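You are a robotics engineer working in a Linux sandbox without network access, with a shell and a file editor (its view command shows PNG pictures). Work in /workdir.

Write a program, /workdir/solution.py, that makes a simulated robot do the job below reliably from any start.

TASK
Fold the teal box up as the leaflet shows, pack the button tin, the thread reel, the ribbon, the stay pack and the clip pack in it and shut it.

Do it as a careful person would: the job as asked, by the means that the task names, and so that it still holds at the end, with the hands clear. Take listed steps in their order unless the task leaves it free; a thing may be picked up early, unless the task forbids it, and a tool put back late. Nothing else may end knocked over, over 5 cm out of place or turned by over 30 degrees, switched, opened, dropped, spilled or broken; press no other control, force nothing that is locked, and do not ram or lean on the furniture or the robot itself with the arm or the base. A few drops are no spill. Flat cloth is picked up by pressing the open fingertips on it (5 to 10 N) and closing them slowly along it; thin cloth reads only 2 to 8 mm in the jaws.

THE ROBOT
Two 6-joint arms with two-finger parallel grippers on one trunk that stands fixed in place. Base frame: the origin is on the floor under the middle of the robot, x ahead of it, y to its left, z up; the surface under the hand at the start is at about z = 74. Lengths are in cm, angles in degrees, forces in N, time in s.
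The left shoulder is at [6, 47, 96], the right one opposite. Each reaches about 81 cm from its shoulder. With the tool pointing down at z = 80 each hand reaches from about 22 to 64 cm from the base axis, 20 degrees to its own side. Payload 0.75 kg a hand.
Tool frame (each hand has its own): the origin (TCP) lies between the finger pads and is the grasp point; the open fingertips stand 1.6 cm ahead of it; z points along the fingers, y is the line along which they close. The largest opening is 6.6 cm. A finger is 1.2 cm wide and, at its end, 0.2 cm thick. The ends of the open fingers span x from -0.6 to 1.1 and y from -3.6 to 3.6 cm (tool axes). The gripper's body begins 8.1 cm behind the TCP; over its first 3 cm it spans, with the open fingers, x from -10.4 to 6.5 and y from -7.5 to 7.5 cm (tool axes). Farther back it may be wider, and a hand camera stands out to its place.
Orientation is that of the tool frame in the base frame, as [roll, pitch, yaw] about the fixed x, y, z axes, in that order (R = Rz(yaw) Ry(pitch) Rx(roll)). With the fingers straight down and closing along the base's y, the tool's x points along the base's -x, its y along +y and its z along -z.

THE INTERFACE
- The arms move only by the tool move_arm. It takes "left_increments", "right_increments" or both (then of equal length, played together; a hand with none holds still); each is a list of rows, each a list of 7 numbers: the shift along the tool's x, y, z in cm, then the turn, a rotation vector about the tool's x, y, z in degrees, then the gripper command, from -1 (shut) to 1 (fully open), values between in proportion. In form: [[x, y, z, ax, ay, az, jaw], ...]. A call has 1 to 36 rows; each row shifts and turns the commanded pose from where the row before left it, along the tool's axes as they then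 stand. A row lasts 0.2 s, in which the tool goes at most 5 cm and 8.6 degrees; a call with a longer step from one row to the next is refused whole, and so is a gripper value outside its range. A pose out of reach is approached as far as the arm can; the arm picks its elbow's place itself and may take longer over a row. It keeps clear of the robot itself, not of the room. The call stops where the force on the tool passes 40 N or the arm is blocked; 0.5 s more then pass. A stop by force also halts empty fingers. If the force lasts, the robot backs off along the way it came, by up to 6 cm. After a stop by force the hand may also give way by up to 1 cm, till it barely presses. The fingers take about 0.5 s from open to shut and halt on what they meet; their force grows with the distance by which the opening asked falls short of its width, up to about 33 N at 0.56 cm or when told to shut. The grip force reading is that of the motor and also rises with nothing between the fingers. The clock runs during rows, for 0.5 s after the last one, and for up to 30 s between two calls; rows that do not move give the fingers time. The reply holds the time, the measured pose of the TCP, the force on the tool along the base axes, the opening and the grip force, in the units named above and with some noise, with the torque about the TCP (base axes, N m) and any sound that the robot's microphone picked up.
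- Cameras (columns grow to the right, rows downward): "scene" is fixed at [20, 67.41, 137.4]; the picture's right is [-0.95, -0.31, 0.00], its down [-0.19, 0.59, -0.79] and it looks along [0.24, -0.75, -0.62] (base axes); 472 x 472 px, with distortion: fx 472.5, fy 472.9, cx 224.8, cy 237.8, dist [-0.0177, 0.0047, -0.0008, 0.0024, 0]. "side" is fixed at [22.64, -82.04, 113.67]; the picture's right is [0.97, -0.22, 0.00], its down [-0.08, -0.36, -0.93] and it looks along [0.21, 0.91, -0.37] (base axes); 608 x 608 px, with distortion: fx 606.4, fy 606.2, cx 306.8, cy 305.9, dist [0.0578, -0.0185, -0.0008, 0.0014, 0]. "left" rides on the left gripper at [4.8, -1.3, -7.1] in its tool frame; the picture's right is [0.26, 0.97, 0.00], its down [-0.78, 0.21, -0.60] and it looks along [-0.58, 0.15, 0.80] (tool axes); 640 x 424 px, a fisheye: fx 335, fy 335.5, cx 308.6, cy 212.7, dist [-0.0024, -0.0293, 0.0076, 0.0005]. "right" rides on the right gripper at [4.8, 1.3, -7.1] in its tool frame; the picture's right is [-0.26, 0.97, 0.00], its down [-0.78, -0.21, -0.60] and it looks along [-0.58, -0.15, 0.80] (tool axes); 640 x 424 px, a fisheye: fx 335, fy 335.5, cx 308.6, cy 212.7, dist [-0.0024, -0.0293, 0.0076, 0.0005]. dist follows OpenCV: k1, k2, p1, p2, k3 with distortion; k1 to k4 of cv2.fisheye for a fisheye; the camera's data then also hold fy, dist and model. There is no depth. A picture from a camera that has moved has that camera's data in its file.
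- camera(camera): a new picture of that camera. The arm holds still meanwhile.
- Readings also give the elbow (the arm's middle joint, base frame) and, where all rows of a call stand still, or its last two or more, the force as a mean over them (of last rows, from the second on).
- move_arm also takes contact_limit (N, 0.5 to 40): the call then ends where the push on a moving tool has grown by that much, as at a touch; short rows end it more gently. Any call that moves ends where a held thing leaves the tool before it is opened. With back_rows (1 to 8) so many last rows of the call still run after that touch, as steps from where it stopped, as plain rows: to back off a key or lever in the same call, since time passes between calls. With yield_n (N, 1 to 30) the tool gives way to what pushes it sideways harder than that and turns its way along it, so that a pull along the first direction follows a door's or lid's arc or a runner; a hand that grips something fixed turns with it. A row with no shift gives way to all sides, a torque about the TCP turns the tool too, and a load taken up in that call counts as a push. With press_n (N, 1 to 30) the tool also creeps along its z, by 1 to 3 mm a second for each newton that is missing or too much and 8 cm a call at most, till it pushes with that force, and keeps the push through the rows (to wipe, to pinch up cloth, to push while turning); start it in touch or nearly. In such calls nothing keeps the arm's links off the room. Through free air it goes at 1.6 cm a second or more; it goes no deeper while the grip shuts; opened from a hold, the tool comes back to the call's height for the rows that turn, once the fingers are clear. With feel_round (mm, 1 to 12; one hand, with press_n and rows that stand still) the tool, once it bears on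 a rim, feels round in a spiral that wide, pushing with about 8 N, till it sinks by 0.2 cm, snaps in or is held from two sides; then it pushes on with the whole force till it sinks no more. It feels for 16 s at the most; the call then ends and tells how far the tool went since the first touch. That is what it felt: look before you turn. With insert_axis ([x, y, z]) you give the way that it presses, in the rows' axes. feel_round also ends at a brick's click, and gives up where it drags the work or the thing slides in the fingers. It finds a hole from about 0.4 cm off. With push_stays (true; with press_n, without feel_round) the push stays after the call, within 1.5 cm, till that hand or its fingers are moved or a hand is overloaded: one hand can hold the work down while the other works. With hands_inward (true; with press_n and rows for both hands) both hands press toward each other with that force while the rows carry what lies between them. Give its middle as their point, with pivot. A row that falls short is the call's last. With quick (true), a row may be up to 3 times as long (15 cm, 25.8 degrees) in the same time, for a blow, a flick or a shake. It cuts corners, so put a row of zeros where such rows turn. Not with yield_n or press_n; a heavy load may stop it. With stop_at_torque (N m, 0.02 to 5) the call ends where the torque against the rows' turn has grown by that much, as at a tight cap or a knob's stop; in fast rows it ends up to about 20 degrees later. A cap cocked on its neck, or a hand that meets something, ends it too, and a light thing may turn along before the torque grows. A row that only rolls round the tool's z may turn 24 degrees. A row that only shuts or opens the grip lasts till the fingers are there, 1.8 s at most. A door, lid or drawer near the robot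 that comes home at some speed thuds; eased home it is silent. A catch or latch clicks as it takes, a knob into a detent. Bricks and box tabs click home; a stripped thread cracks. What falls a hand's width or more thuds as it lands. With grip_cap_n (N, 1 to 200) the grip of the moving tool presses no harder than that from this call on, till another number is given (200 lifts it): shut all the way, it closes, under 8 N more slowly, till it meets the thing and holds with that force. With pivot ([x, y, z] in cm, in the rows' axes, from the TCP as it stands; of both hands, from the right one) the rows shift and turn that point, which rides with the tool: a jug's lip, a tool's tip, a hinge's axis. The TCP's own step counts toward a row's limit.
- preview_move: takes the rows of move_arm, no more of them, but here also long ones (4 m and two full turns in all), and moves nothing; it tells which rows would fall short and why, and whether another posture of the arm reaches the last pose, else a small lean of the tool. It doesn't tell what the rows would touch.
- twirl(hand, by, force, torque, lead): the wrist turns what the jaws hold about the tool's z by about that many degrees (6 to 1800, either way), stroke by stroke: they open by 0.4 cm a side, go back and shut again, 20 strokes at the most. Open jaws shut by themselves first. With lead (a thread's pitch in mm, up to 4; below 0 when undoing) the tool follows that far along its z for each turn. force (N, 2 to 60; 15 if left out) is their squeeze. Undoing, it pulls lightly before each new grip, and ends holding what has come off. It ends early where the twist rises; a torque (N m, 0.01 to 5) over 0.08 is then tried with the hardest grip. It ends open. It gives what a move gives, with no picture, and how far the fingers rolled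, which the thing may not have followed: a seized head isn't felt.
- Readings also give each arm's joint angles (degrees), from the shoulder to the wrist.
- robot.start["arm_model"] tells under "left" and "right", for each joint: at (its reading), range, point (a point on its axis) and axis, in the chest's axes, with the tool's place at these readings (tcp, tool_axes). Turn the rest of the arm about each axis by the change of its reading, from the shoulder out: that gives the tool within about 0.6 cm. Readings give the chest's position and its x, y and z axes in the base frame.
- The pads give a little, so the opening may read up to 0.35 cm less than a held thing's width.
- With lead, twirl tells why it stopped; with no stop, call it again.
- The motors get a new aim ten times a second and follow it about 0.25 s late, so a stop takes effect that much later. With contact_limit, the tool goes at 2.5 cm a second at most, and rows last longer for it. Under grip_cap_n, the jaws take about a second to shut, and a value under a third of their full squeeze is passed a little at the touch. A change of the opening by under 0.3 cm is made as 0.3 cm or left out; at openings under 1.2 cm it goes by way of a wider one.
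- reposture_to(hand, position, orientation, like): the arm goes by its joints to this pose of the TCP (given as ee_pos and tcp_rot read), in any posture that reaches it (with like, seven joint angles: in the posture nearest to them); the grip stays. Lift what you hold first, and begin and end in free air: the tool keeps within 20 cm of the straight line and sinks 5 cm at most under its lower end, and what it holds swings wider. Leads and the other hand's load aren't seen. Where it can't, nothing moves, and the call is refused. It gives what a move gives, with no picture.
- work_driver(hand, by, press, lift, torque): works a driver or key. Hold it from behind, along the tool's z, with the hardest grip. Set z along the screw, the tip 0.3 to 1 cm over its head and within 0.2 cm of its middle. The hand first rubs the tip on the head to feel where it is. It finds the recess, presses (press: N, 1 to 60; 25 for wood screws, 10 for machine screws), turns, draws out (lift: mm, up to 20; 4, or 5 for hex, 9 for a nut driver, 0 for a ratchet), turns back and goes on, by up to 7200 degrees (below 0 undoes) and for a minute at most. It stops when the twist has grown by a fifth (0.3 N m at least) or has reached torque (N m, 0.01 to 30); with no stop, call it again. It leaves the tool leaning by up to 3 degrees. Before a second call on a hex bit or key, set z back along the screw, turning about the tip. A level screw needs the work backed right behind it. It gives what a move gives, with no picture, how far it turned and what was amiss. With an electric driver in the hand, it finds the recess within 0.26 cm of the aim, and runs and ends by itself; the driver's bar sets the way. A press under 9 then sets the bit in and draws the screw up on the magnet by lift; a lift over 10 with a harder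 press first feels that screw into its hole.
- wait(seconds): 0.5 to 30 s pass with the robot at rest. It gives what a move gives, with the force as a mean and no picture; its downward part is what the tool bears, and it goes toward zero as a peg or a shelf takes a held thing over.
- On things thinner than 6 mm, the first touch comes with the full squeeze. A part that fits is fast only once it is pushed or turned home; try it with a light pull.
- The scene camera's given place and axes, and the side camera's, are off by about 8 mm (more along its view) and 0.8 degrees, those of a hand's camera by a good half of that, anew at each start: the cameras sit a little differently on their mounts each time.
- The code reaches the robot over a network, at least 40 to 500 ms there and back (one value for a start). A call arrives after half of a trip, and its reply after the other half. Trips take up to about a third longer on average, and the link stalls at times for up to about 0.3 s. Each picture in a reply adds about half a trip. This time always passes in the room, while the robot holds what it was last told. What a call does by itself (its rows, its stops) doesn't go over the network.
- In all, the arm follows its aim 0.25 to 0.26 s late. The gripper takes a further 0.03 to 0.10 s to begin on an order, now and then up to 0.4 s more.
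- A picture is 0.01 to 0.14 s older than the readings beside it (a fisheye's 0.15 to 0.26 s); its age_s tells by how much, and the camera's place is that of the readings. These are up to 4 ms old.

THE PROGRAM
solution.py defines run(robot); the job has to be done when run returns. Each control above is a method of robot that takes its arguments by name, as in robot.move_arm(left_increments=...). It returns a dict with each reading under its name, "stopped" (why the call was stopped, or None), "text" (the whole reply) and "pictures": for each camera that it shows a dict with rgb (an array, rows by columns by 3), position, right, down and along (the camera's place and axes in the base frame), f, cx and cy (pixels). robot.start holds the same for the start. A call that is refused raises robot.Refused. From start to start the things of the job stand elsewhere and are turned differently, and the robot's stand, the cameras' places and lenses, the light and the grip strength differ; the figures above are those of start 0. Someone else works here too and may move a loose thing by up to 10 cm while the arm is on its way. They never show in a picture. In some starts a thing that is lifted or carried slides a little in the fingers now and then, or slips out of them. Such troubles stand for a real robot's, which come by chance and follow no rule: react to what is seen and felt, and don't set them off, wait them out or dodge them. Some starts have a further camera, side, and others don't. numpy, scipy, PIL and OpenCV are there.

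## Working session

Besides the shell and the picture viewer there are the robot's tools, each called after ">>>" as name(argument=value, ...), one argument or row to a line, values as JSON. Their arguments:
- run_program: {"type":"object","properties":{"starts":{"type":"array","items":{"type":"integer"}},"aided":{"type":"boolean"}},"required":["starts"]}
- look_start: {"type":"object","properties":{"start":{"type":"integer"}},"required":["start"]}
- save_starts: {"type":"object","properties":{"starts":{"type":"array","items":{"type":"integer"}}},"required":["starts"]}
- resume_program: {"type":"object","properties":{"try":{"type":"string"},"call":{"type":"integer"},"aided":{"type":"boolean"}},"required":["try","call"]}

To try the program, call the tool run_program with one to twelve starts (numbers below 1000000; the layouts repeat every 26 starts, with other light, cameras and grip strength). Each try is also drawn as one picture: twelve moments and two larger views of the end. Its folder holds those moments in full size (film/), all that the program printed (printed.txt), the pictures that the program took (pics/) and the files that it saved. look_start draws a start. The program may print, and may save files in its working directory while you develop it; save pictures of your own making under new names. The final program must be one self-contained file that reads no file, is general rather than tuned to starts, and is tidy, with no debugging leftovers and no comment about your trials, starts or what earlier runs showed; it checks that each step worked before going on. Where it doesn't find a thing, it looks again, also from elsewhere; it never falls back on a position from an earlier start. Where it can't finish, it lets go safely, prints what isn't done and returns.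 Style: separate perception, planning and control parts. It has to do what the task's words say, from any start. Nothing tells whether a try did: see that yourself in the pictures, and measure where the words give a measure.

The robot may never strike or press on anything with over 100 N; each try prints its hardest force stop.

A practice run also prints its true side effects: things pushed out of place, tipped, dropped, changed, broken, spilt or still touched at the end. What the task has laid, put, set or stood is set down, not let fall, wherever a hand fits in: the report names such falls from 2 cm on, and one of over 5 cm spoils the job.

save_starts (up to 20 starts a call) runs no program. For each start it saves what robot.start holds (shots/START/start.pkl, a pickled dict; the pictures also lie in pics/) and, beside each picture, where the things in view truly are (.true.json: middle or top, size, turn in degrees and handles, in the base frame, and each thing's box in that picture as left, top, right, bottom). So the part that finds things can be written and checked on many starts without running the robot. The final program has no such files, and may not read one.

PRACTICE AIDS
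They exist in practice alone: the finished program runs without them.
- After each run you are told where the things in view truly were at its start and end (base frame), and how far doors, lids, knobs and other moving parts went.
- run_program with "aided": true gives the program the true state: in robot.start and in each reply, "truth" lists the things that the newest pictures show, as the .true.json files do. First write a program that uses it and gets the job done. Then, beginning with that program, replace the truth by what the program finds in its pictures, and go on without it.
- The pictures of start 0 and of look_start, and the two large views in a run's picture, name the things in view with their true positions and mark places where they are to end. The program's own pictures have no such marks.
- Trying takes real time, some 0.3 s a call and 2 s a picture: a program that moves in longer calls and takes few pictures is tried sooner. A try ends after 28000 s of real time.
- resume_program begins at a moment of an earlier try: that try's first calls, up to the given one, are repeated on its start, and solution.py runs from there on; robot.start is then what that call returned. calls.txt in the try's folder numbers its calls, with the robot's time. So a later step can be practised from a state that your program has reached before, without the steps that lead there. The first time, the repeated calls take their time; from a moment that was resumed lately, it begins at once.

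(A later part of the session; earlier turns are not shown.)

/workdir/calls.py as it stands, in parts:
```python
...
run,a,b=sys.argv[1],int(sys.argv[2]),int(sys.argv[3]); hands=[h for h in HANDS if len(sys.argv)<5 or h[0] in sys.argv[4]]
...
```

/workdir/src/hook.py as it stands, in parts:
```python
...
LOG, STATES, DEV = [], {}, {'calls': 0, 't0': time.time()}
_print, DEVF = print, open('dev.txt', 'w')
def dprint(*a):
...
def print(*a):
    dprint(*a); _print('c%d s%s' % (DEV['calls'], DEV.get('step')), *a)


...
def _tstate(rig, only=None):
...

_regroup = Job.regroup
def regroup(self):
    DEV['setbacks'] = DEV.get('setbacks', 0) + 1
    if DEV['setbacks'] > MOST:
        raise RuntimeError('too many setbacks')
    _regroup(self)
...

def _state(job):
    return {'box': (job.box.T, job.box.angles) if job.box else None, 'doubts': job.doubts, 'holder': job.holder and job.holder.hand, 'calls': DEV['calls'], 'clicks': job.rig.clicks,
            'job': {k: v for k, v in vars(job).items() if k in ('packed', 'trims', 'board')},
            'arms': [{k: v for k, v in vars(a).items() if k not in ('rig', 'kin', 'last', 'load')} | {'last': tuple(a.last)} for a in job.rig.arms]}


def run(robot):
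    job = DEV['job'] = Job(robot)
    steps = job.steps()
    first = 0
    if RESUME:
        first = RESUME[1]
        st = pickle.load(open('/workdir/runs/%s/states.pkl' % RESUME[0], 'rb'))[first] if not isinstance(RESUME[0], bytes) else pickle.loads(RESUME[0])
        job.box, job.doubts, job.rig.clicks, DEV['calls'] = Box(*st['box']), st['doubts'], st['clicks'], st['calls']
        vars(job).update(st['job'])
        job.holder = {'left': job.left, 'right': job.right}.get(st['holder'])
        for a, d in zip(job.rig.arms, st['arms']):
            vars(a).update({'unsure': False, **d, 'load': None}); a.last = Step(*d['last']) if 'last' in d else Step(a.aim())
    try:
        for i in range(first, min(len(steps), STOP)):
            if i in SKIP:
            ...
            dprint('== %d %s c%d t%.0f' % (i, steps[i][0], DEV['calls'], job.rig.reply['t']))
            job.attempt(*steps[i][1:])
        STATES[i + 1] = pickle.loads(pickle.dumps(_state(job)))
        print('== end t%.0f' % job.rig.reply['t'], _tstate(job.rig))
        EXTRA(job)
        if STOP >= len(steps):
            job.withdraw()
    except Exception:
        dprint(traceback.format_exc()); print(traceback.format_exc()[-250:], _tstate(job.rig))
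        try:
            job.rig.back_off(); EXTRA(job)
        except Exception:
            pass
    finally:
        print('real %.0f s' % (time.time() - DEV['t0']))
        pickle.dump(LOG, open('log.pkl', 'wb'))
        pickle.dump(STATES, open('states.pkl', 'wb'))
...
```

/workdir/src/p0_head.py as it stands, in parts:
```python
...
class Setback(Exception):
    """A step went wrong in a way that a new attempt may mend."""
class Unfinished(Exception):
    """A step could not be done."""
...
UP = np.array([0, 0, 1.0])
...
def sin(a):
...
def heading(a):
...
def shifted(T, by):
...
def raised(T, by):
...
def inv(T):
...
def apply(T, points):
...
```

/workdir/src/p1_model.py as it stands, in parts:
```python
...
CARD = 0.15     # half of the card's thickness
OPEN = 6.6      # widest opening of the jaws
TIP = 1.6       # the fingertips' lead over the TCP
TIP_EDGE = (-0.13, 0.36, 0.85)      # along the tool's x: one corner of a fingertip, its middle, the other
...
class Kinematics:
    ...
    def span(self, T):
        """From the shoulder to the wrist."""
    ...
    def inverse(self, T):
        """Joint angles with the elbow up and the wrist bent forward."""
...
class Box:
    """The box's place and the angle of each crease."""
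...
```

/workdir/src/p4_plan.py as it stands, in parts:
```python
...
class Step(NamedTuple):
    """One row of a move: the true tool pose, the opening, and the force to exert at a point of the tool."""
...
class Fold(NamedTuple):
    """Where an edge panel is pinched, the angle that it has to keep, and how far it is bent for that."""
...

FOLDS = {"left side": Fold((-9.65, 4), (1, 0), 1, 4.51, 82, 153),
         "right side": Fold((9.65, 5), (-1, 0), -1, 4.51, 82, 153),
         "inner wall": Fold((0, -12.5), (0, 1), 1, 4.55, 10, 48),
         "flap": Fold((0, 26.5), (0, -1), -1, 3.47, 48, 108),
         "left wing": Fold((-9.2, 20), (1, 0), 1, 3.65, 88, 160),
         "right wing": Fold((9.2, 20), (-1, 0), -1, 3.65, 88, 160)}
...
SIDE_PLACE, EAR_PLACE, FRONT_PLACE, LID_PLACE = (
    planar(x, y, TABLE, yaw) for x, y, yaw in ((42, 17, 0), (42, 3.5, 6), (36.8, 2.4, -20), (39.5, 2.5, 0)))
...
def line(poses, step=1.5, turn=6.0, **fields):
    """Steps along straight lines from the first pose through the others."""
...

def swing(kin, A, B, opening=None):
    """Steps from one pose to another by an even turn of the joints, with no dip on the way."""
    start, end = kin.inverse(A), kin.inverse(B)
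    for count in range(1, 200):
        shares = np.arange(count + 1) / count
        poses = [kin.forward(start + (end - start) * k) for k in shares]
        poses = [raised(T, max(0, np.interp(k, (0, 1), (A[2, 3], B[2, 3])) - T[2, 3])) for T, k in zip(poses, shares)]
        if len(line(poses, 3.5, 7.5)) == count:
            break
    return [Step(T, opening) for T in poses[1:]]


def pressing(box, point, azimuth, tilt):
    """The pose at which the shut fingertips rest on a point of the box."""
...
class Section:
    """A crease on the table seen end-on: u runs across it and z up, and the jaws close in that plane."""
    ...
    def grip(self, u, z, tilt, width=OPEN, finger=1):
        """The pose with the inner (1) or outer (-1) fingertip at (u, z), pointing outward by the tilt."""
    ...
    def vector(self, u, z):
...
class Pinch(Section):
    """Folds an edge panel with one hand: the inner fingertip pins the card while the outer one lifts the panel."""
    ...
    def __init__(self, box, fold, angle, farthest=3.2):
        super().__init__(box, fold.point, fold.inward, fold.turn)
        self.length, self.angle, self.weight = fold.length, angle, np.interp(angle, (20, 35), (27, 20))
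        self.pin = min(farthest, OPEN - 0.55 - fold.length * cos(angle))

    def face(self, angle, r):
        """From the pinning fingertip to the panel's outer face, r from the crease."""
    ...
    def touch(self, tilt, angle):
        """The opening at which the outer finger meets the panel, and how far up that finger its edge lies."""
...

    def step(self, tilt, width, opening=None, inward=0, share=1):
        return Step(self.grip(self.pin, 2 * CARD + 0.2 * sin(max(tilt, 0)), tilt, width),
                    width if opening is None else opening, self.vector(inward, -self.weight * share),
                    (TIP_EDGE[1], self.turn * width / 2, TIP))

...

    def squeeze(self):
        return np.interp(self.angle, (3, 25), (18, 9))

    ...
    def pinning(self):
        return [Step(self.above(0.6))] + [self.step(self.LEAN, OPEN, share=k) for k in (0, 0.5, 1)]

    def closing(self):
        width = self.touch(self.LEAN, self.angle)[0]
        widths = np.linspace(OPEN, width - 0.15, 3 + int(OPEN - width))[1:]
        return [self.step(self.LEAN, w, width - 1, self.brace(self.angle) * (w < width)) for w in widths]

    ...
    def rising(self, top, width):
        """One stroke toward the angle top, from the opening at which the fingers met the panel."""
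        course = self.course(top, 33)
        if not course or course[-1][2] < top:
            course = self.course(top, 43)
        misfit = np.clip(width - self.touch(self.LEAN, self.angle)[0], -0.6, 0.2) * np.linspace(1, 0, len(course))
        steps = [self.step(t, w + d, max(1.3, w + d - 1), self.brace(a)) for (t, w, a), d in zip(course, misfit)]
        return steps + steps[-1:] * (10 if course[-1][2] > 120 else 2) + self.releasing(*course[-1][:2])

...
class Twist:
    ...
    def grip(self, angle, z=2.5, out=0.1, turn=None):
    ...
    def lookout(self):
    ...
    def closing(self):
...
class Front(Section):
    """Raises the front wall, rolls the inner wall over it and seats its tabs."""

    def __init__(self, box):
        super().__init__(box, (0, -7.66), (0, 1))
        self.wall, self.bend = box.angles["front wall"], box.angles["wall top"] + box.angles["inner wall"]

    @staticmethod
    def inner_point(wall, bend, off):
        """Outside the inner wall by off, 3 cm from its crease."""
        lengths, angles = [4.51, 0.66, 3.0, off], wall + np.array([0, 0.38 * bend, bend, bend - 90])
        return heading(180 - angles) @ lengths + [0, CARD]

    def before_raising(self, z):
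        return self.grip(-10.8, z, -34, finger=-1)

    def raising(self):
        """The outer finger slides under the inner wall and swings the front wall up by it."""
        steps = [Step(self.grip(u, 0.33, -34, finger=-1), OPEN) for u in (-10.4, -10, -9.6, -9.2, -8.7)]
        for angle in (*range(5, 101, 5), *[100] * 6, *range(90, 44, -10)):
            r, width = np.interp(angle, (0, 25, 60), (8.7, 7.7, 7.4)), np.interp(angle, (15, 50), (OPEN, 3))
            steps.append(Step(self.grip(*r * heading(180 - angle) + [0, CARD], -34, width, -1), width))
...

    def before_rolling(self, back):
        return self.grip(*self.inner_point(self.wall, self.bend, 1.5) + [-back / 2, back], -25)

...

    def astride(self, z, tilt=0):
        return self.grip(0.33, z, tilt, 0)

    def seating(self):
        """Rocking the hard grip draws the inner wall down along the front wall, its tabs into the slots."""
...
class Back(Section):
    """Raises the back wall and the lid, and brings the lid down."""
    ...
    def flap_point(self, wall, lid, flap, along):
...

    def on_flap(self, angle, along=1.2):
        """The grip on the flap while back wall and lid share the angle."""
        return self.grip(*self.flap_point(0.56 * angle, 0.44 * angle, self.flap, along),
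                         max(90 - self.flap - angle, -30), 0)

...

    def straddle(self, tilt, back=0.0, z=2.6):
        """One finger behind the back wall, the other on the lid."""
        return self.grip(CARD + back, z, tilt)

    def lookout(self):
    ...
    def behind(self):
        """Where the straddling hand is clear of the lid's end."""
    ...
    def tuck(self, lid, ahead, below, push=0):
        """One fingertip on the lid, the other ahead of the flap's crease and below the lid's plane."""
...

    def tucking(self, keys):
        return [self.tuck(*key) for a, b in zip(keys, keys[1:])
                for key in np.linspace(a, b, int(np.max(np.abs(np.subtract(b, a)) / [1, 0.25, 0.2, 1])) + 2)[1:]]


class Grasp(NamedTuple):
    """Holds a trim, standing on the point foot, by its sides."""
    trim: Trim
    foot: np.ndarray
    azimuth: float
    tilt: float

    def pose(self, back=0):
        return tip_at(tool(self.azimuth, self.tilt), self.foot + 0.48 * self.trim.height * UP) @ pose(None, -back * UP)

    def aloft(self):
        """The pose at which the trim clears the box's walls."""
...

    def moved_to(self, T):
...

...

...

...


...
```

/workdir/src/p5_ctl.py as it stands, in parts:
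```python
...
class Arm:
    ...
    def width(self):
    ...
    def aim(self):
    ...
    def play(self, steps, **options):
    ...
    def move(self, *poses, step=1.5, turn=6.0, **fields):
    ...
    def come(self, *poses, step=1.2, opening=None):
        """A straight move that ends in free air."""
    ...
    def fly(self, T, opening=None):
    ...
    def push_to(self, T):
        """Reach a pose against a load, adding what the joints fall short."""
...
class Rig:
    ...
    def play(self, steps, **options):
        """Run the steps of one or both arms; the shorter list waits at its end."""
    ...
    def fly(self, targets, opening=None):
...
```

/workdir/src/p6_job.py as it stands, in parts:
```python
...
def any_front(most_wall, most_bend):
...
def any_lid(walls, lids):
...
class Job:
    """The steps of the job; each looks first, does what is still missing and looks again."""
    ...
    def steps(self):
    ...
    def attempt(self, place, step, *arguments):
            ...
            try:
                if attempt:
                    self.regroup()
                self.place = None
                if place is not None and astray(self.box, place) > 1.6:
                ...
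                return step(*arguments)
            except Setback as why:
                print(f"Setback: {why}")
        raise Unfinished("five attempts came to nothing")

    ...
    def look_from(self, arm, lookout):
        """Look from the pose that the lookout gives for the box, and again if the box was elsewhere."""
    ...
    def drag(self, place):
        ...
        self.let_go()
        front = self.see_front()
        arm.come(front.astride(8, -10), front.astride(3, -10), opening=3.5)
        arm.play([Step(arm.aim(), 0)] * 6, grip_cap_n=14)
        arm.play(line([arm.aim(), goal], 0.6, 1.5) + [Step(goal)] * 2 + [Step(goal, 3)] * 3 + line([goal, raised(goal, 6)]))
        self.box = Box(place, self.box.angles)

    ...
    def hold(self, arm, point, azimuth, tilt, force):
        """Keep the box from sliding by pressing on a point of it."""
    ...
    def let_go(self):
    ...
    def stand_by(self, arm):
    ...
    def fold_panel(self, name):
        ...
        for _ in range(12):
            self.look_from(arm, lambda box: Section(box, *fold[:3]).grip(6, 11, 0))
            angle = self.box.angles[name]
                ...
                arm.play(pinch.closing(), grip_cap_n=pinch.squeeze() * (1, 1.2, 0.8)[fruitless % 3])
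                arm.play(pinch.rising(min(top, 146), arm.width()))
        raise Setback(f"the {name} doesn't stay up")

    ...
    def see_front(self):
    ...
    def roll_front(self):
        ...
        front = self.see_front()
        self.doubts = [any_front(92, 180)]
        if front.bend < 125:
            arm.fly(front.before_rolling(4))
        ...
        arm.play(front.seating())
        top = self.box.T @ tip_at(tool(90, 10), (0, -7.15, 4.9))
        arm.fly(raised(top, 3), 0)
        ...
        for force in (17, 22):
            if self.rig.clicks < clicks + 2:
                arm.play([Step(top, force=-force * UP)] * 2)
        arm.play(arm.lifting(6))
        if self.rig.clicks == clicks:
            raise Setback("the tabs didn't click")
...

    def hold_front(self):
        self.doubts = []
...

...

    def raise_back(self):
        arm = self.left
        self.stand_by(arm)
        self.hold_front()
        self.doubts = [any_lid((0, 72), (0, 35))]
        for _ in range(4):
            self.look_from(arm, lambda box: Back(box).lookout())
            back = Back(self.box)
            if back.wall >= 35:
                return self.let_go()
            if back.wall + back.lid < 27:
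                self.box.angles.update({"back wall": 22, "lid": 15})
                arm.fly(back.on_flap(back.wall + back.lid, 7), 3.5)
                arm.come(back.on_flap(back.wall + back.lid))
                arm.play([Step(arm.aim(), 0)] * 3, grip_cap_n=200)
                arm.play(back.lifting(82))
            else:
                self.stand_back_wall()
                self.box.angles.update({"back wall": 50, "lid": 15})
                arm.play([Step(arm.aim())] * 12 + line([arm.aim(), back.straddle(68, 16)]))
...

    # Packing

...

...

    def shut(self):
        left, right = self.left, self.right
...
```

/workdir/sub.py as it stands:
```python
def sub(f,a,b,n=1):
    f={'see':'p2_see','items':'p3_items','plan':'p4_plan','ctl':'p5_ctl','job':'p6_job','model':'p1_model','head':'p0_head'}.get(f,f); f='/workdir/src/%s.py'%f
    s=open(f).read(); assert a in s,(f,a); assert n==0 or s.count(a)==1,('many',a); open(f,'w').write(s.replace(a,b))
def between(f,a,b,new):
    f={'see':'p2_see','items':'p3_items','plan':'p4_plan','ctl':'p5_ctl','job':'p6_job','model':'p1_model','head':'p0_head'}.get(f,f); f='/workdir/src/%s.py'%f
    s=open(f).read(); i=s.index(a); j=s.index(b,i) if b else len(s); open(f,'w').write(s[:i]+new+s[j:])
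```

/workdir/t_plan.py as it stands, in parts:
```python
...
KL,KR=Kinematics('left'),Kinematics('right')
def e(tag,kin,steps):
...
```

```bash
cd /workdir && cp -r src /workdir/src_bak_063 && cat > /tmp/e1.py <<'E'
import sys; sys.path.insert(0,'/workdir')
from sub import sub, between
sub('plan','''FOLDS = {"left side": Fold((-9.65, 4), (1, 0), 1, 4.51, 82, 153),
         "right side": Fold((9.65, 5), (-1, 0), -1, 4.51, 82, 153),''','''FOLDS = {"left side": Fold((-9.65, 4), (1, 0), 1, 4.51, 84, 155),
         "right side": Fold((9.65, 5), (-1, 0), -1, 4.51, 84, 155),''')
sub('plan','3.65, 88, 160)','3.65, 87, 158)',0)
sub('plan','''        self.length, self.angle, self.weight = fold.length, angle, np.interp(angle, (20, 35), (27, 20))
''','''        self.length, self.angle = fold.length, angle
''')
between('plan','    def step(self, tilt, width, opening=None','    def squeeze(self):','''    def step(self, tilt, width, angle=90, opening=None, share=1):
        """A low panel needs a hard squeeze, and with it a heavy pin that is braced inward."""
        brace = np.interp(angle, (15, 45), (6, 0)) * (self.angle < 25)
        return Step(self.grip(self.pin, 2 * CARD + 0.2 * sin(max(tilt, 0)), tilt, width), opening or width,
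                    self.vector(brace * bool(opening), -share * np.interp(angle, (22, 42), (27, 19))),
                    (TIP_EDGE[1], self.turn * width / 2, TIP))

''')
sub('plan','[self.step(self.LEAN, OPEN, share=k) for k in (0, 0.5, 1)]','[self.step(self.LEAN, OPEN, self.angle, share=k) for k in (0, 0.5, 1)]')
sub('plan','''        return [self.step(self.LEAN, w, width - 1, self.brace(self.angle) * (w < width)) for w in widths]''',
'''        return [self.step(self.LEAN, w, self.angle, width - 1, braced=w < width) for w in widths]''')
sub('plan','def step(self, tilt, width, angle=90, opening=None, share=1):','def step(self, tilt, width, angle=90, opening=None, share=1, braced=False):')
sub('plan','''        brace = np.interp(angle, (15, 45), (6, 0)) * (self.angle < 25)
''','''        brace = np.interp(angle, (15, 45), (6, 0)) * (braced and self.angle < 25)
''')
sub('plan','self.vector(brace * bool(opening), -share','self.vector(brace, -share')
sub('plan','''        steps = [self.step(t, w + d, max(1.3, w + d - 1), self.brace(a)) for (t, w, a), d in zip(course, misfit)]''',
'''        steps = [self.step(t, w + d, a, max(1.3, w + d - 1), braced=True) for (t, w, a), d in zip(course, misfit)]''')
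sub('plan','''def swing(kin''','''def through(keys, spacing):
    """Rows of numbers from the first key through the others, no farther apart than the spacing."""
    return [row for a, b in zip(keys, keys[1:])
            for row in np.linspace(a, b, int(np.max(np.abs(np.subtract(b, a)) / spacing) - 1e-3) + 2)[1:]]


def swing(kin''')
between('plan','    @staticmethod\n    def inner_point','    def before_raising','''    @staticmethod
    def inner_point(wall, bend, off):
        """Outside the inner wall by off, at half its height."""
        lengths, angles = [4.51, 0.66, 2.4, off], wall + np.array([0, 0.38 * bend, bend, bend - 90])
        return heading(180 - angles) @ lengths + [0, CARD]

''')
between('plan','    def before_rolling','    def astride','''    def on_inner(self, wall, bend, width=OPEN, push=0, off=0.2):
        force = push * self.vector(*heading(90 - wall - bend))
        return Step(self.grip(*self.inner_point(wall, bend, off), -28, width), width, force, (0, width / 2, TIP))

    def on_outer(self, wall, r, width=OPEN, tilt=-28, push=0):
        point = heading(np.array([180, 90]) - wall) @ [r, CARD] + [0, CARD]
        return Step(self.grip(*point, tilt, width, -1), width, -push * UP, (0, width / 2, TIP))

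    def rolling(self):
        """Steps that stand the front wall up between the jaws, with the inner wall about level."""
        if self.bend > 70:
            keys = [(self.wall - 20, 3.5, OPEN), (90, 3.5, OPEN), (90, 3.5, 3.4)]
            return [self.on_outer(*key) for key in through(keys, (5, 1, 0.6))]
        keys = [(self.wall, self.bend, OPEN, 0, 1.5), (self.wall, self.bend, OPEN, 0, 0.2),
                (86, max(28, self.bend), OPEN, 3.5, 0.2), (90, max(60, self.bend), 5, 7, 0.2), (90, 95, 3.4, 7, 0.2)]
        return [self.on_inner(*key) for key in through(keys, (5, 8, 0.4, 2, 0.7))]

    def sinking(self):
        """The outer finger backs the front wall while the inner one drags down the inner wall's face."""
        keys = [(90, 3.5, 3.3, -28, 7), (90, 3.05, 2.7, 0, 9), (90, 2.55, 2.4, 0, 12), (90, 1.8, 2.2, 0, 12)]
        return [self.on_outer(*key) for key in through(keys, (1, 0.25, 1, 3.5, 3))]

    def clamping(self, z):
        """Shutting the jaws swings the inner wall upright; they stay up, so as not to jam its tabs on the floor."""
        widths = (2.2, 1.9, 1.6, 1.3, 1.0, 1.0, 1.0)
        return [Step(self.grip(w - CARD, z + 0.03 * i, -0.7 * i, w), w * (w > 1.5)) for i, w in enumerate(widths)]

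''')
between('plan','    def on_flap','    def straddle','''    def on_flap(self, bent, along=1.2):
        """The grip on the flap when the back wall has been bent by so much more, the lid by a third of that."""
        wall, lid = self.wall + bent, self.lid + bent / 3
        return self.grip(*self.flap_point(wall, lid, self.flap, along), max(90 - self.flap - wall - lid, -30), 0)

    def lifting(self):
        """Swing the lid upright by its flap; a light pull keeps it straight, so that the back wall's crease gives."""
        top = 0.75 * (90 - self.wall - self.lid)
        rest = 0.586 * (self.wall + top) - 10 - self.wall
        bends = [*np.arange(top, 0, -3.5)[::-1], *[top] * 8]
        return ([Step(self.on_flap(b), force=self.vector(*4 * heading(self.wall + 1.25 * b))) for b in bends]
                + [Step(self.on_flap(b)) for b in np.arange(top, rest, -5)]
                + [Step(self.on_flap(rest, along), 4) for along in (1.3, 1.45, 1.6)]
                + line([self.on_flap(rest, 1.6), self.on_flap(rest, 8)]))

''')
between('plan','    def tucking','class Grasp','''    def tucking(self):
        """The front fingertip bends the flap in, leads it behind the front wall and makes way as the lid sinks."""
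        keys = [(70, 3.4, 2.2, 0), (70, 1.3, 2.3, 0), (71, 0, 2.3, 2.5), (72, -1, 2.3, 3.5), (72, -1, 2.3, 3.5),
                (78, -0.9, 2.3, 3.5), (81, -0.3, 1.5, 3), (83, 0.9, 0.9, 0), (83, 3.5, 0.9, 0), (90.5, 3.5, 0.9, 0)]
        return [self.tuck(*key) for key in keys[:1] + through(keys, (0.9, 0.22, 0.18, 1))]


''')
sub('job','Section(box, *fold[:3]).grip(6, 11, 0)','Section(box, *fold[:3]).grip(9, 11, 0)')
sub('job','pinch.rising(min(top, 146), arm.width())','pinch.rising(min(top, 146 if angle > 8 else 55), arm.width())')
between('job','        self.doubts = [any_front(92, 180)]\n','        top = self.box.T @ tip_at','''        self.doubts, steps = [any_front(92, 180)], front.rolling()
        arm.fly(shifted(steps[0].T, front.vector(-2, 5)))
        arm.come(steps[0].T)
        arm.play(steps + front.sinking(), grip_cap_n=200)
        height = apply(inv(self.box.T) @ arm.pose(), (0, 0, TIP))[2]
        if height > 3:
            raise Setback("the inner wall doesn't go over")
        arm.play(front.clamping(height))
        if not 0.5 < arm.width() < 1.4:
            raise Setback("the inner wall doesn't lie against the front wall")
        arm.play(front.seating())
''')
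sub('job','if self.rig.clicks < clicks + 2:','if self.rig.clicks < 2:')
sub('job','if self.rig.clicks == clicks:','if not self.rig.clicks:')
between('job','    def hold_front','    # Packing','''    def raise_back(self):
        arm = self.left
        self.stand_by(arm)
        self.see_front()
        self.hold(self.right, (0, -1.5, 2 * CARD), 90, 25, 18)
        self.doubts = [any_lid((0, 72), (0, 35))]
        for _ in range(4):
            self.look_from(arm, lambda box: Back(box).lookout())
            back = Back(self.box)
            if back.wall >= 25:
                return self.let_go()
            self.box.angles.update({"back wall": 30, "lid": 8})
            arm.fly(back.on_flap(0, 7), 3.5)
            arm.come(back.on_flap(0))
            arm.play([Step(arm.aim(), 0)] * 3, grip_cap_n=200)
            arm.play(back.lifting())
        raise Setback("the back wall doesn't stay up")

''')
between('job','    def shut(self):','def run(robot)','''    def is_shut(self):
        self.doubts = [any_lid((24, 90), (0, 95))]
        self.regroup()
        return self.box.angles["back wall"] > 80 and self.box.angles["back wall"] + self.box.angles["lid"] > 172

    def lower_lid(self):
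        """The left hand pushes the back wall square and the lid over, and stays there; the right holds the box."""
        left, right = self.left, self.right
        self.see_front()
        self.hold(right, (0, -7.35, 4.78), 95, 55, 16)
        self.look_from(left, lambda box: Back(box).lookout())
        back = Back(self.box)
        left.fly(raised(back.behind(), 12), OPEN)
        left.come(back.behind(), step=2)
        self.box.angles.update({"back wall": 50, "lid": 39})
        left.move(back.straddle(68, 2))
        left.move(back.straddle(68), step=0.7)
        left.push_to(back.straddle(38, 0.3, 2.8))
        left.bias[0] = 0
        left.play([Step(left.aim())] * 2)
        T = right.pose()
        right.play([Step(T)] + [Step(raised(T, 0.6))] * 3 + line([raised(T, 0.6), shifted(T, back.vector(-7, 2))]))
        self.holder = None

    def tuck_flap(self):
        left, right = self.left, self.right
        self.box.angles.update({"back wall": 90, "lid": 62})
        self.doubts, doubts = [any_lid((90, 90), (45, 75))], self.doubts
        try:
            back = Back(self.see_front().box)
        finally:
            self.doubts = doubts
        start, *steps = back.tucking()
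        right.come(raised(start.T, 6), raised(start.T, 3))
        right.move(start.T, step=0.4, opening=start.opening)
        brace = [Step(left.aim(), force=-step.force, contact=(0, -OPEN / 2, TIP)) for step in steps]
        self.rig.play({right: steps, left: brace}, grip_cap_n=200)
        self.box.angles.update({"back wall": 88, "lid": 92})
        left.bias *= 0
        left.move(shifted(left.pose(), back.vector(3, 4)))
        right.play(right.lifting(6))

    def shut(self):
        if not self.is_shut():
            self.lower_lid()
            self.tuck_flap()
            if not self.is_shut():
                raise Setback("the lid doesn't stay shut")


''')
sub('job','''            back = Back(self.see_front().box)
        finally:
            self.doubts = doubts
''','''            self.see_front()
        finally:
            self.doubts = doubts
        back = Back(self.box)
''')
# withdraw + search split, so that the dev hook counts only real setbacks
sub('job','''        self.regroup()
        return self.box.angles["back wall"] > 80''','''        self.overview()
        return self.box.angles["back wall"] > 80''')
sub('job','''                if attempt:
                    self.regroup()
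''','''                if attempt:
                    self.overview()
''')
sub('job','    def regroup(self):','    def overview(self):')
sub('job','''            except Setback as why:
                print(f"Setback: {why}")
        raise Unfinished("five''','''            except Setback as why:
                print(f"Setback: {why}")
        raise Unfinished("five''')
s=open('/workdir/src/hook.py').read()
i=s.index('_regroup = Job.regroup'); j=s.index('def _state')
s=s[:i]+s[j:]
s=s.replace('''    dprint(*a); _print('c%d s%s' % (DEV['calls'], DEV.get('step')), *a)
''','''    dprint(*a); _print('c%d s%s' % (DEV['calls'], DEV.get('step')), *[str(x)[:150] for x in a])
    if str(a[0]).startswith('Setback'):
        DEV['setbacks'] = DEV.get('setbacks', 0) + 1
        if DEV['setbacks'] > MOST:
            raise RuntimeError('too many setbacks')
''').replace("print(traceback.format_exc()[-250:], _tstate(job.rig))","print(traceback.format_exc()[-100:], _tstate(job.rig))")
open('/workdir/src/hook.py','w').write(s)
E
python3 /tmp/e1.py && cat t_plan.py | head -50; grep -n "== 8" -A12 runs/063_start3/dev.txt | head -3; ./calls.py 063_start3 206 219 r FW,WT,IW,LS,RS
```

```text
import glob; exec("".join(open(f).read() for f in sorted(glob.glob("src/p[0-9]*.py"))))
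KL,KR=Kinematics('left'),Kinematics('right')
def e(tag,kin,steps):
    P=[s.T if isinstance(s,Step) else s for s in steps]
    big=max([0]+[max(np.linalg.norm(B[:3,3]-A[:3,3])/4.9,np.linalg.norm(rotvec(A[:3,:3].T@B[:3,:3]))/8.5) for A,B in zip(P,P[1:])])
    try: q=np.array([kin.inverse(T) for T in P]); ex='q4 %.0f..%.0f q3 %.0f..%.0f q5 %.0f..%.0f'%(q[:,4].min(),q[:,4].max(),q[:,3].min(),q[:,3].max(),q[:,5].min(),q[:,5].max())
    except Setback: ex='OUT'
    print('%-22s n%d ease %.0f span %.1f step %.2f %s'%(tag,len(P),kin.ease(P),max(np.linalg.norm(kin.span(T)) for T in P),big,ex))
for name,place,kin in (('left side',SIDE_PLACE,KL),('right side',SIDE_PLACE,KL),('inner wall',FRONT_PLACE,KR),('flap',LID_PLACE,KL),('left wing',LID_PLACE,KL),('right wing',LID_PLACE,KL)):
    f=FOLDS[name]; b=Box(place)
    for r in (0,38):
        p=Pinch(b,f,r); top=min(f.top,146)
        if r>f.rest: continue
        e('%s %d'%(name,r),kin,[p.above(.9)]+p.pinning()+p.closing()+p.rising(top,p.touch(-2.4,r)[0]))
        print('     ',np.array(p.course(top,33)[-1]),np.array(p.course(top,43)[-1]))
    if f.top>100:
        p=Pinch(b,f,75 if f.top>140 else 48,4.5); e(name+' bend',kin,p.pinning()+sum(p.bending(f.top),[]))
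for n,place,kin in (('right back ear',SIDE_PLACE,KL),('left back ear',SIDE_PLACE,KL),('right front ear',FRONT_PLACE,KR),('left front ear',EAR_PLACE,KR)):
    b=Box(place); b.angles.update({'left side':85,'right side':85}); t=Twist(b,n,kin,160)
    e(n,kin,t.closing()+t.bending()); e('  look',kin,[t.lookout()]); t.angle=84; e('  look',kin,[t.lookout()])
b=Box(FRONT_PLACE); f=Front(b); e('raise',KR,[f.before_raising(.8)]+f.raising()); e('look',KR,[f.grip(-3,15,-10)])
b.angles.update({'front wall':45,'wall top':5,'inner wall':15}); f=Front(b); e('roll',KR,[f.before_rolling(0)]+f.rolling()+f.sinking()+f.clamping(1)+f.seating())
b=Box(LID_PLACE); b.angles['flap']=57; k=Back(b); e('lift',KL,[k.on_flap(0)]+k.lifting(82)); e('look',KL,[k.lookout()]); e('lookR',KR,[Front(b).grip(2,13,-25)])
for w,l in ((22,15),(50,15),(50,39)):
    b.angles.update({'back wall':w,'lid':l}); k=Back(b); e('look',KL,[k.lookout()]); e('behind',KL,line([raised(k.behind(),12),k.behind(),k.straddle(68),k.straddle(30,.3,1.9)]))
e('hold',KR,[pressing(b,(0,-7.35,4.78),95,55)])
46:== 8 roll in the inner wall and lock it c201 t429
47-  c206 t437 #285 133/1 @37.4 3.8 -17 err 0.31 -0.24 0.04 -1.3   
48-Setback: the inner wall doesn't lie against the front wall
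c207 t439 move R 31.4 -14.6 8.30 d -0.26 -0.00 0.12 F 7 7 -4 w6.60 g0 | 37.1 4.0 -16.0 WT1 IW12 
c208 t440 move R 32.4 -12.6 4.21 d 0.12 0.03 0.03 F -4 -6 4 w6.60 g0 | 37.1 4.0 -16.0 FW45 WT1 IW12 
c209 t445 move R 35.2 -3.5 4.90 d 0.16 0.28 1.13 F -0 -2 21 w6.50 g0 | 37.1 4.0 -16.0 FW92 WT46 IW48 
c210 t447 move R 35.3 -2.3 0.36 d -0.25 -0.09 -0.38 F -3 -2 6 w3.58 g1 | 37.1 4.0 -16.0 FW87 WT74 IW70 
c211 t450 move R 34.7 -2.9 0.29 d -0.51 0.29 -0.31 F 4 8 -8 w2.18 g33 | 36.7 3.6 -17.0 FW89 WT40 IW119 
c212 t453 move R 34.4 -3.8 13.28 d -0.81 -0.61 12.68 F 1 3 -6 w6.60 g0 | 36.7 3.6 -17.0 FW50 WT38 IW61 
c213 t456 move R 34.4 -3.8 13.29 d -0.88 -0.56 12.70 F 2 3 -5 w6.60 g0 | 38.0 5.0 -17.0 FW50 WT38 IW61 
c214 t457 repo R 34.4 -3.8 13.29 d 0.00 -0.01 -0.00 F 1 2 -6 w6.60 g0 | 38.0 5.0 -17.0 FW50 WT38 IW61 
c215 t458 repo R 34.3 -3.9 12.96 d -0.06 -0.09 -0.33 F 0 0 4 w6.60 g0 | 38.0 5.0 -17.0 FW50 WT38 IW61 
c216 t460 move R 30.3 -19.6 20.51 d 0.12 0.10 0.12 F 6 8 0 w6.60 g0 | 38.0 5.0 -17.0 FW50 WT38 IW61 
c219 t466 move R 30.3 -19.7 20.50 d 0.12 0.08 0.11 F 5 8 0 w6.60 g0 | 38.0 5.0 -17.0 LS83 RS85 
```

```bash
cd /workdir && python3 - <<'E'
s=open('t_plan.py').read()
i=s.index("for name,place,kin in (('left side'")
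open('t_plan.py','w').write(s[:i]+'''
for name,place,kin in (('left side',SIDE_PLACE,KL),('right side',SIDE_PLACE,KL),('inner wall',FRONT_PLACE,KR),('flap',LID_PLACE,KL),('left wing',LID_PLACE,KL),('right wing',LID_PLACE,KL)):
    f=FOLDS[name]; b=Box(place); p=Pinch(b,f,0)
    e(name,kin,[Section(b,*f[:3]).grip(9,11,0)]); e(name,kin,p.pinning()+p.closing()+p.rising(55,p.touch(-2.4,0)[0]))
b=Box(FRONT_PLACE)
for a in ((45,5,15),(50,38,61)):
    b.angles.update(dict(zip(('front wall','wall top','inner wall'),a))); f=Front(b); st=f.rolling()+f.sinking()+f.clamping(1.8); e('roll',KR,st)
    for s in st[::2]:
        T=inv(f.T)@s.T; w=s.opening or 1; print('   ',np.round(apply(T,[(.36,w/2,TIP),(.36,-w/2,TIP)])[:,::2].ravel(),2),np.round(f.T[:3,:3].T@s.force,1)[::2])
b=Box(LID_PLACE); b.angles['flap']=57; k=Back(b); e('lift',KL,[k.on_flap(0)]+k.lifting()); e('hold',KR,[pressing(b,(0,-1.5,.3),90,25)]); e('tuck',KR,k.tucking())
''')
E
python3 t_plan.py
```

```text
left side              n1 ease 50 span 42.8 step 0.00 q4 59..59 q3 0..0 q5 -51..-51
left side              n31 ease 25 span 47.6 step 0.37 q4 33..89 q3 -3..21 q5 -66..-39
right side             n1 ease 40 span 48.5 step 0.00 q4 65..65 q3 -0..-0 q5 -58..-58
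right side             n31 ease 16 span 54.6 step 0.37 q4 23..66 q3 -78..1 q5 -63..18
inner wall             n1 ease 32 span 52.7 step 0.00 q4 72..72 q3 0..0 q5 76..76
inner wall             n31 ease 1 span 59.1 step 0.37 q4 43..117 q3 -9..1 q5 73..78
flap                   n1 ease 50 span 42.7 step 0.00 q4 59..59 q3 -0..-0 q5 35..35
flap                   n31 ease 32 span 44.5 step 0.28 q4 36..74 q3 -24..4 q5 23..54
left wing              n1 ease 54 span 40.4 step 0.00 q4 56..56 q3 -0..-0 q5 -50..-50
left wing              n31 ease 33 span 43.4 step 0.29 q4 31..78 q3 -4..19 q5 -65..-39
right wing             n1 ease 45 span 45.8 step 0.00 q4 62..62 q3 -0..-0 q5 -56..-56
right wing             n31 ease 17 span 51.0 step 0.29 q4 23..59 q3 -56..1 q5 -62..-2
roll                   n40 ease -2 span 52.4 step 0.41 q4 13..63 q3 -0..51 q5 20..76
    [ -5.37   5.68 -11.2    2.58] [0. 0.]
    [ -4.27   6.33 -10.1    3.23] [0.4 0.1]
    [-3.16  6.95 -8.99  3.85] [1.2 0.2]
    [-1.96  7.37 -7.79  4.28] [ 1.9 -0.1]
    [-0.71  7.58 -6.54  4.49] [ 2.7 -0.6]
    [ 0.56  7.58 -5.27  4.48] [ 3.2 -1.4]
    [ 1.47  7.21 -3.65  4.49] [ 3.9 -3.5]
    [ 2.23  6.64 -2.18  4.29] [ 3.5 -6.1]
    [ 2.56  6.1  -1.29  4.05] [ 1.9 -6.7]
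    [ 2.76  5.49 -0.53  3.75] [ 0.2 -7. ]
    [3.08 4.93 0.15 3.59] [ 0.  -7.2]
    [3.08 4.41 0.15 3.48] [ 0.  -7.8]
    [3.03 3.9  0.15 3.37] [ 0.  -8.2]
    [2.92 3.43 0.15 3.26] [ 0.  -8.8]
    [2.7  2.95 0.15 2.95] [  0.  -10.5]
    [2.48 2.45 0.15 2.45] [  0. -12.]
    [2.35 1.95 0.15 1.95] [  0. -12.]
    [ 1.75  1.83 -0.15  1.81] [0. 0.]
    [1.   1.88 0.   1.85] [0. 0.]
    [ 0.85  1.95 -0.15  1.89] [0. 0.]
roll                   n38 ease 9 span 52.4 step 0.41 q4 18..63 q3 -0..27 q5 49..76
    [ 3.05  5.38 -2.78  2.28] [0. 0.]
    [ 3.46  5.83 -2.37  2.73] [0. 0.]
    [ 3.94  6.2  -1.88  3.1 ] [0. 0.]
    [ 4.48  6.48 -1.34  3.39] [0. 0.]
    [ 5.07  6.67 -0.76  3.57] [0. 0.]
    [ 5.67  6.75 -0.16  3.65] [0. 0.]
    [5.51 6.5  0.15 3.65] [0. 0.]
    [4.56 6.   0.15 3.65] [0. 0.]
    [3.62 5.5  0.15 3.65] [0. 0.]
    [3.08 4.93 0.15 3.59] [ 0.  -7.2]
    [3.08 4.41 0.15 3.48] [ 0.  -7.8]
    [3.03 3.9  0.15 3.37] [ 0.  -8.2]
    [2.92 3.43 0.15 3.26] [ 0.  -8.8]
    [2.7  2.95 0.15 2.95] [  0.  -10.5]
    [2.48 2.45 0.15 2.45] [  0. -12.]
    [2.35 1.95 0.15 1.95] [  0. -12.]
    [ 1.75  1.83 -0.15  1.81] [0. 0.]
    [1.   1.88 0.   1.85] [0. 0.]
    [ 0.85  1.95 -0.15  1.89] [0. 0.]
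lift                   n45 ease -60 span 60.0 step 0.78 q4 38..121 q3 -20..58 q5 -40..50
hold                   n1 ease 20 span 51.9 step 0.00 q4 40..40 q3 25..25 q5 -57..-57
tuck                   n62 ease 25 span 54.6 step 0.45 q4 34..71 q3 1..74 q5 -19..51
```

```bash
cd /workdir && cat > /tmp/e2.py <<'E'
import sys; sys.path.insert(0,'/workdir')
from sub import sub, between
between('plan','    def on_inner','    def clamping','''    def on_inner(self, wall, bend, width, push, off=0.2):
        force = push * self.vector(*heading(90 - wall - bend))
        return Step(self.grip(*self.inner_point(wall, bend, off), -25, width), width, force, (0, width / 2, TIP))

    def on_outer(self, wall, r, width, tilt=-25, push=0):
        point = heading(np.array([180, 270]) - wall) @ [r, CARD] + [0, CARD]
        return Step(self.grip(*point, tilt, width, -1), width, -push * UP, (0, width / 2, TIP))

    def rolling(self):
        """Steps that stand the front wall up between the jaws and turn the inner wall over its top."""
        if self.bend > 70:
            keys = [(self.wall - 25, 3.2, OPEN), (90, 3.2, OPEN), (90, 3.2, 4.2), (90, 2.7, 3.3)]
            return [self.on_outer(*key) for key in through(keys, (5, 0.2, 0.6))]
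        keys = [(self.wall, self.bend, OPEN, 0, 2.2), (self.wall, self.bend, OPEN, 0, 0.2),
                (86, max(28, self.bend), OPEN, 3.5, 0.2), (90, max(60, self.bend), 5.8, 7, 0.2),
                (90, 95, 4.4, 8, 0.2), (90, 118, 3.4, 9, 0.2)]
        return [self.on_inner(*key) for key in through(keys, (5, 8, 0.4, 2, 0.7))]

    def sinking(self):
        """The outer finger backs the front wall while the inner one drags down the inner wall's face."""
        keys = [(90, 2.65, 3.2, -25, 9), (90, 2.55, 2.6, 0, 12), (90, 1.7, 2.2, 0, 12)]
        return [self.on_outer(*key) for key in through(keys, (1, 0.2, 1, 3.5, 3))]

''')
E
python3 /tmp/e2.py; cat >> t_plan.py <<'E'
for s in k.lifting()[::4]: print(np.round(s.T[:3,3],1), round(np.linalg.norm(KL.span(s.T)),1), np.round(KL.inverse(s.T)))
E
python3 t_plan.py | tail -16; python3 t_plan.py | grep -A22 -m1 ^roll
```

```text
    [1.   1.88 0.   1.85] [0. 0.]
    [ 0.85  1.95 -0.15  1.89] [0. 0.]
lift                   n45 ease -60 span 60.0 step 0.78 q4 38..121 q3 -20..58 q5 -40..50
hold                   n1 ease 20 span 51.9 step 0.00 q4 40..40 q3 25..25 q5 -57..-57
tuck                   n62 ease 25 span 54.6 step 0.45 q4 34..71 q3 1..74 q5 -19..51
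[39.9 30.5 76.9] 34.5 [ 10.  28. 122.  56.  39. -37.]
[39.9 28.6 82.9] 37.2 [ 22.  17. 116.  18.  43.  10.]
[39.9 25.  88.1] 43.2 [ 35.  19. 100.  -5.  64.  38.]
[39.9 20.  91.8] 50.8 [ 46.  30.  77. -17.  91.  49.]
[39.9 14.5 94.1] 56.5 [ 51.  42.  54. -19. 108.  49.]
[39.9 10.1 94.7] 60.0 [ 54.  55.  27. -20. 121.  47.]
[39.9 10.1 94.7] 60.0 [ 54.  55.  27. -20. 121.  47.]
[39.9 10.1 94.7] 60.0 [ 54.  55.  27. -20. 121.  47.]
[39.9 18.2 92.7] 53.3 [ 49.  35.  68. -19. 100.  50.]
[39.9 24.8 88.4] 43.5 [ 36.  19. 100.  -6.  65.  38.]
[39.9 24.5 91.2] 44.5 [36. 17. 97. -5. 70. 38.]
roll                   n44 ease 2 span 52.0 step 0.37 q4 15..61 q3 -0..37 q5 34..76
    [ -5.99   5.39 -11.98   2.6 ] [0. 0.]
    [ -4.79   5.95 -10.77   3.16] [0. 0.]
    [-3.73  6.67 -9.71  3.88] [0.8 0.2]
    [-2.57  7.19 -8.55  4.4 ] [1.6 0.1]
    [-1.34  7.51 -7.32  4.72] [ 2.3 -0.3]
    [-0.08  7.61 -6.06  4.82] [ 2.9 -1. ]
    [ 1.03  7.42 -4.77  4.72] [ 3.7 -2.4]
    [ 1.87  6.95 -3.57  4.41] [ 3.9 -4.8]
    [ 2.41  6.38 -2.59  4.04] [ 2.8 -6.6]
    [ 2.68  5.8  -1.82  3.7 ] [ 1.2 -7.5]
    [ 2.8   5.18 -1.19  3.32] [-0.7 -8. ]
    [ 2.76  4.5  -0.62  2.93] [-3.  -8.1]
    [ 2.75  3.95 -0.15  2.79] [ 0.  -9.4]
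    [ 2.72  3.56 -0.15  2.76] [  0.  -10.1]
    [ 2.64  3.2  -0.15  2.74] [  0.  -10.9]
    [ 2.52  2.86 -0.15  2.71] [  0.  -11.6]
    [ 2.37  2.53 -0.15  2.53] [  0. -12.]
    [ 2.21  2.19 -0.15  2.19] [  0. -12.]
    [ 2.05  1.85 -0.15  1.85] [  0. -12.]
    [ 1.75  1.83 -0.15  1.81] [0. 0.]
    [1.   1.88 0.   1.85] [0. 0.]
    [ 0.85  1.95 -0.15  1.89] [0. 0.]
```

```bash
cd /workdir && cat > /tmp/e3.py <<'E'
import sys; sys.path.insert(0,'/workdir')
from sub import sub, between
sub('plan','the lid by a third of that','the lid by a quarter of that')
sub('plan','self.lid + bent / 3','self.lid + bent / 4')
sub('plan','top = 0.75 * (90 - self.wall - self.lid)','top = 0.8 * (81 - self.wall - self.lid)')
sub('plan','heading(self.wall + 1.25 * b)','heading(self.wall + 1.2 * b)')
E
python3 /tmp/e3.py; python3 t_plan.py | grep ^lift; M=3 ./mkd.sh 13 063_start3 8
```

```text
lift                   n44 ease 10 span 58.0 step 0.74 q4 38..112 q3 -19..58 q5 -40..49resume 063_start3 call 201
```

>>> resume_program(
  try="063_start3",
  call=201,
  aided=true,
)

```text
start 3: the program ran to its end; ended at 838 s after 175 calls; force stops 3, the hardest at 50 N; side effects: none; picture: runs/064_start3/film.png
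truly, at the start (base frame, cm): teal box middle [42.3, 2.8, 74.1], turned 31.0 degrees; button tin middle [39.2, -25.4, 75.9], turned -115.0 degrees; teal box inside top [42.2, 2.9, 74.3], turned 31.0 degrees; thread reel middle [35.6, -33.2, 76.3], turned -115.0 degrees; ribbon middle [46.9, -29.0, 75.7], turned -115.0 degrees; stay pack middle [43.6, -36.7, 75.8], turned -25.0 degrees; clip pack middle [53.7, -34.6, 75.9], turned -115.0 degrees; teal box left back ear middle [27.0, 5.1, 74.1], turned to 0.0 degrees (shut 90.0, open 0.0); teal box left side middle [32.1, -3.4, 74.1], turned to 0.0 degrees (shut 90.0, open 0.0); teal box back wall middle [37.2, 11.3, 74.1], turned to -0.0 degrees (shut 90.0, open 0.0); teal box left lid wing middle [22.8, 13.9, 74.1], turned to 0.0 degrees (shut 90.0, open 0.0); teal box left front ear middle [37.4, -12.1, 74.1], turned to -0.0 degrees (shut 90.0, open 0.0); trim board middle [45.1, -32.8, 74.4], turned -115.0 degrees; teal box lid middle [32.3, 19.3, 74.1], turned to -0.0 degrees (shut 90.0, open 0.0); teal box front wall middle [47.5, -5.7, 74.1], turned to -0.0 degrees (shut 90.0, open 0.0); teal box wall top middle [48.8, -7.9, 74.1], turned to -0.0 degrees (shut 90.0, open 0.0)
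truly, at the end (base frame, cm): teal box middle [40.6, 2.0, 74.1], turned -1.0 degrees; button tin middle [39.2, -25.4, 75.9], turned -115.0 degrees; teal box inside top [40.6, 2.2, 74.3], turned -1.0 degrees; thread reel middle [35.6, -33.2, 76.3], turned -115.0 degrees; ribbon middle [46.9, -29.0, 75.7], turned -115.0 degrees; stay pack middle [43.6, -36.7, 75.8], turned -25.0 degrees; clip pack middle [53.7, -34.6, 75.9], turned -115.0 degrees; teal box wall top middle [40.5, -5.3, 78.7], turned to 81.5 degrees (shut 90.0, open 0.0); teal box inner wall middle [40.5, -4.9, 76.5], turned to 97.5 degrees (shut 90.0, open 0.0); teal box front wall middle [40.5, -5.6, 76.4], turned to 89.4 degrees (shut 90.0, open 0.0); teal box left front ear middle [33.6, -5.2, 76.5], turned to 89.6 degrees (shut 90.0, open 0.0); teal box right front ear middle [47.3, -5.4, 76.5], turned to 89.6 degrees (shut 90.0, open 0.0); teal box left side middle [30.9, 2.2, 76.4], turned to 88.7 degrees (shut 90.0, open 0.0); teal box right side middle [50.3, 1.8, 76.4], turned to 88.7 degrees (shut 90.0, open 0.0); teal box left back ear middle [33.6, 9.7, 76.4], turned to 85.4 degrees (shut 90.0, open 0.0); teal box right back ear middle [47.9, 9.4, 76.4], turned to 85.5 degrees (shut 90.0, open 0.0)
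truly, parts that move: teal box left back ear turns from 90 (shut) to 0 (open) degrees: 0 at the start, -25.2 to 142.6 on the way, 85.4 at the end; teal box left side turns from 90 (shut) to 0 (open) degrees: 0 at the start, 0 to 145.2 on the way, 88.7 at the end; teal box back wall turns from 90 (shut) to 0 (open) degrees: -0 at the start, -1.9 to 29.1 on the way, 29.1 at the end; teal box left lid wing turns from 90 (shut) to 0 (open) degrees: 0 at the start, 0 to 154.7 on the way, 91.2 at the end; teal box left front ear turns from 90 (shut) to 0 (open) degrees: -0 at the start, -25.2 to 142.4 on the way, 89.6 at the end; teal box lid turns from 90 (shut) to 0 (open) degrees: -0 at the start, -0.3 to 2.2 on the way, 0 at the end; teal box front wall turns from 90 (shut) to 0 (open) degrees: -0 at the start, -3.6 to 92.8 on the way, 89.4 at the end; teal box wall top turns from 90 (shut) to 0 (open) degrees: -0 at the start, -0.1 to 96.8 on the way, 81.5 at the end
c209 s8 Setback: stopped in row 27 (right hand): the force on the tool passed its limit at 40 N (the readings are from after the stop); the commanded pose is 
c300 s10 Setback: the box has left its place
c376 s12 == end t838 40.6 2.0 -1.0 FW89 WT82 IW98 LS89 LFE90 LBE85 RS89 RFE90 RBE86
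c376 s12 real 1221 s
```

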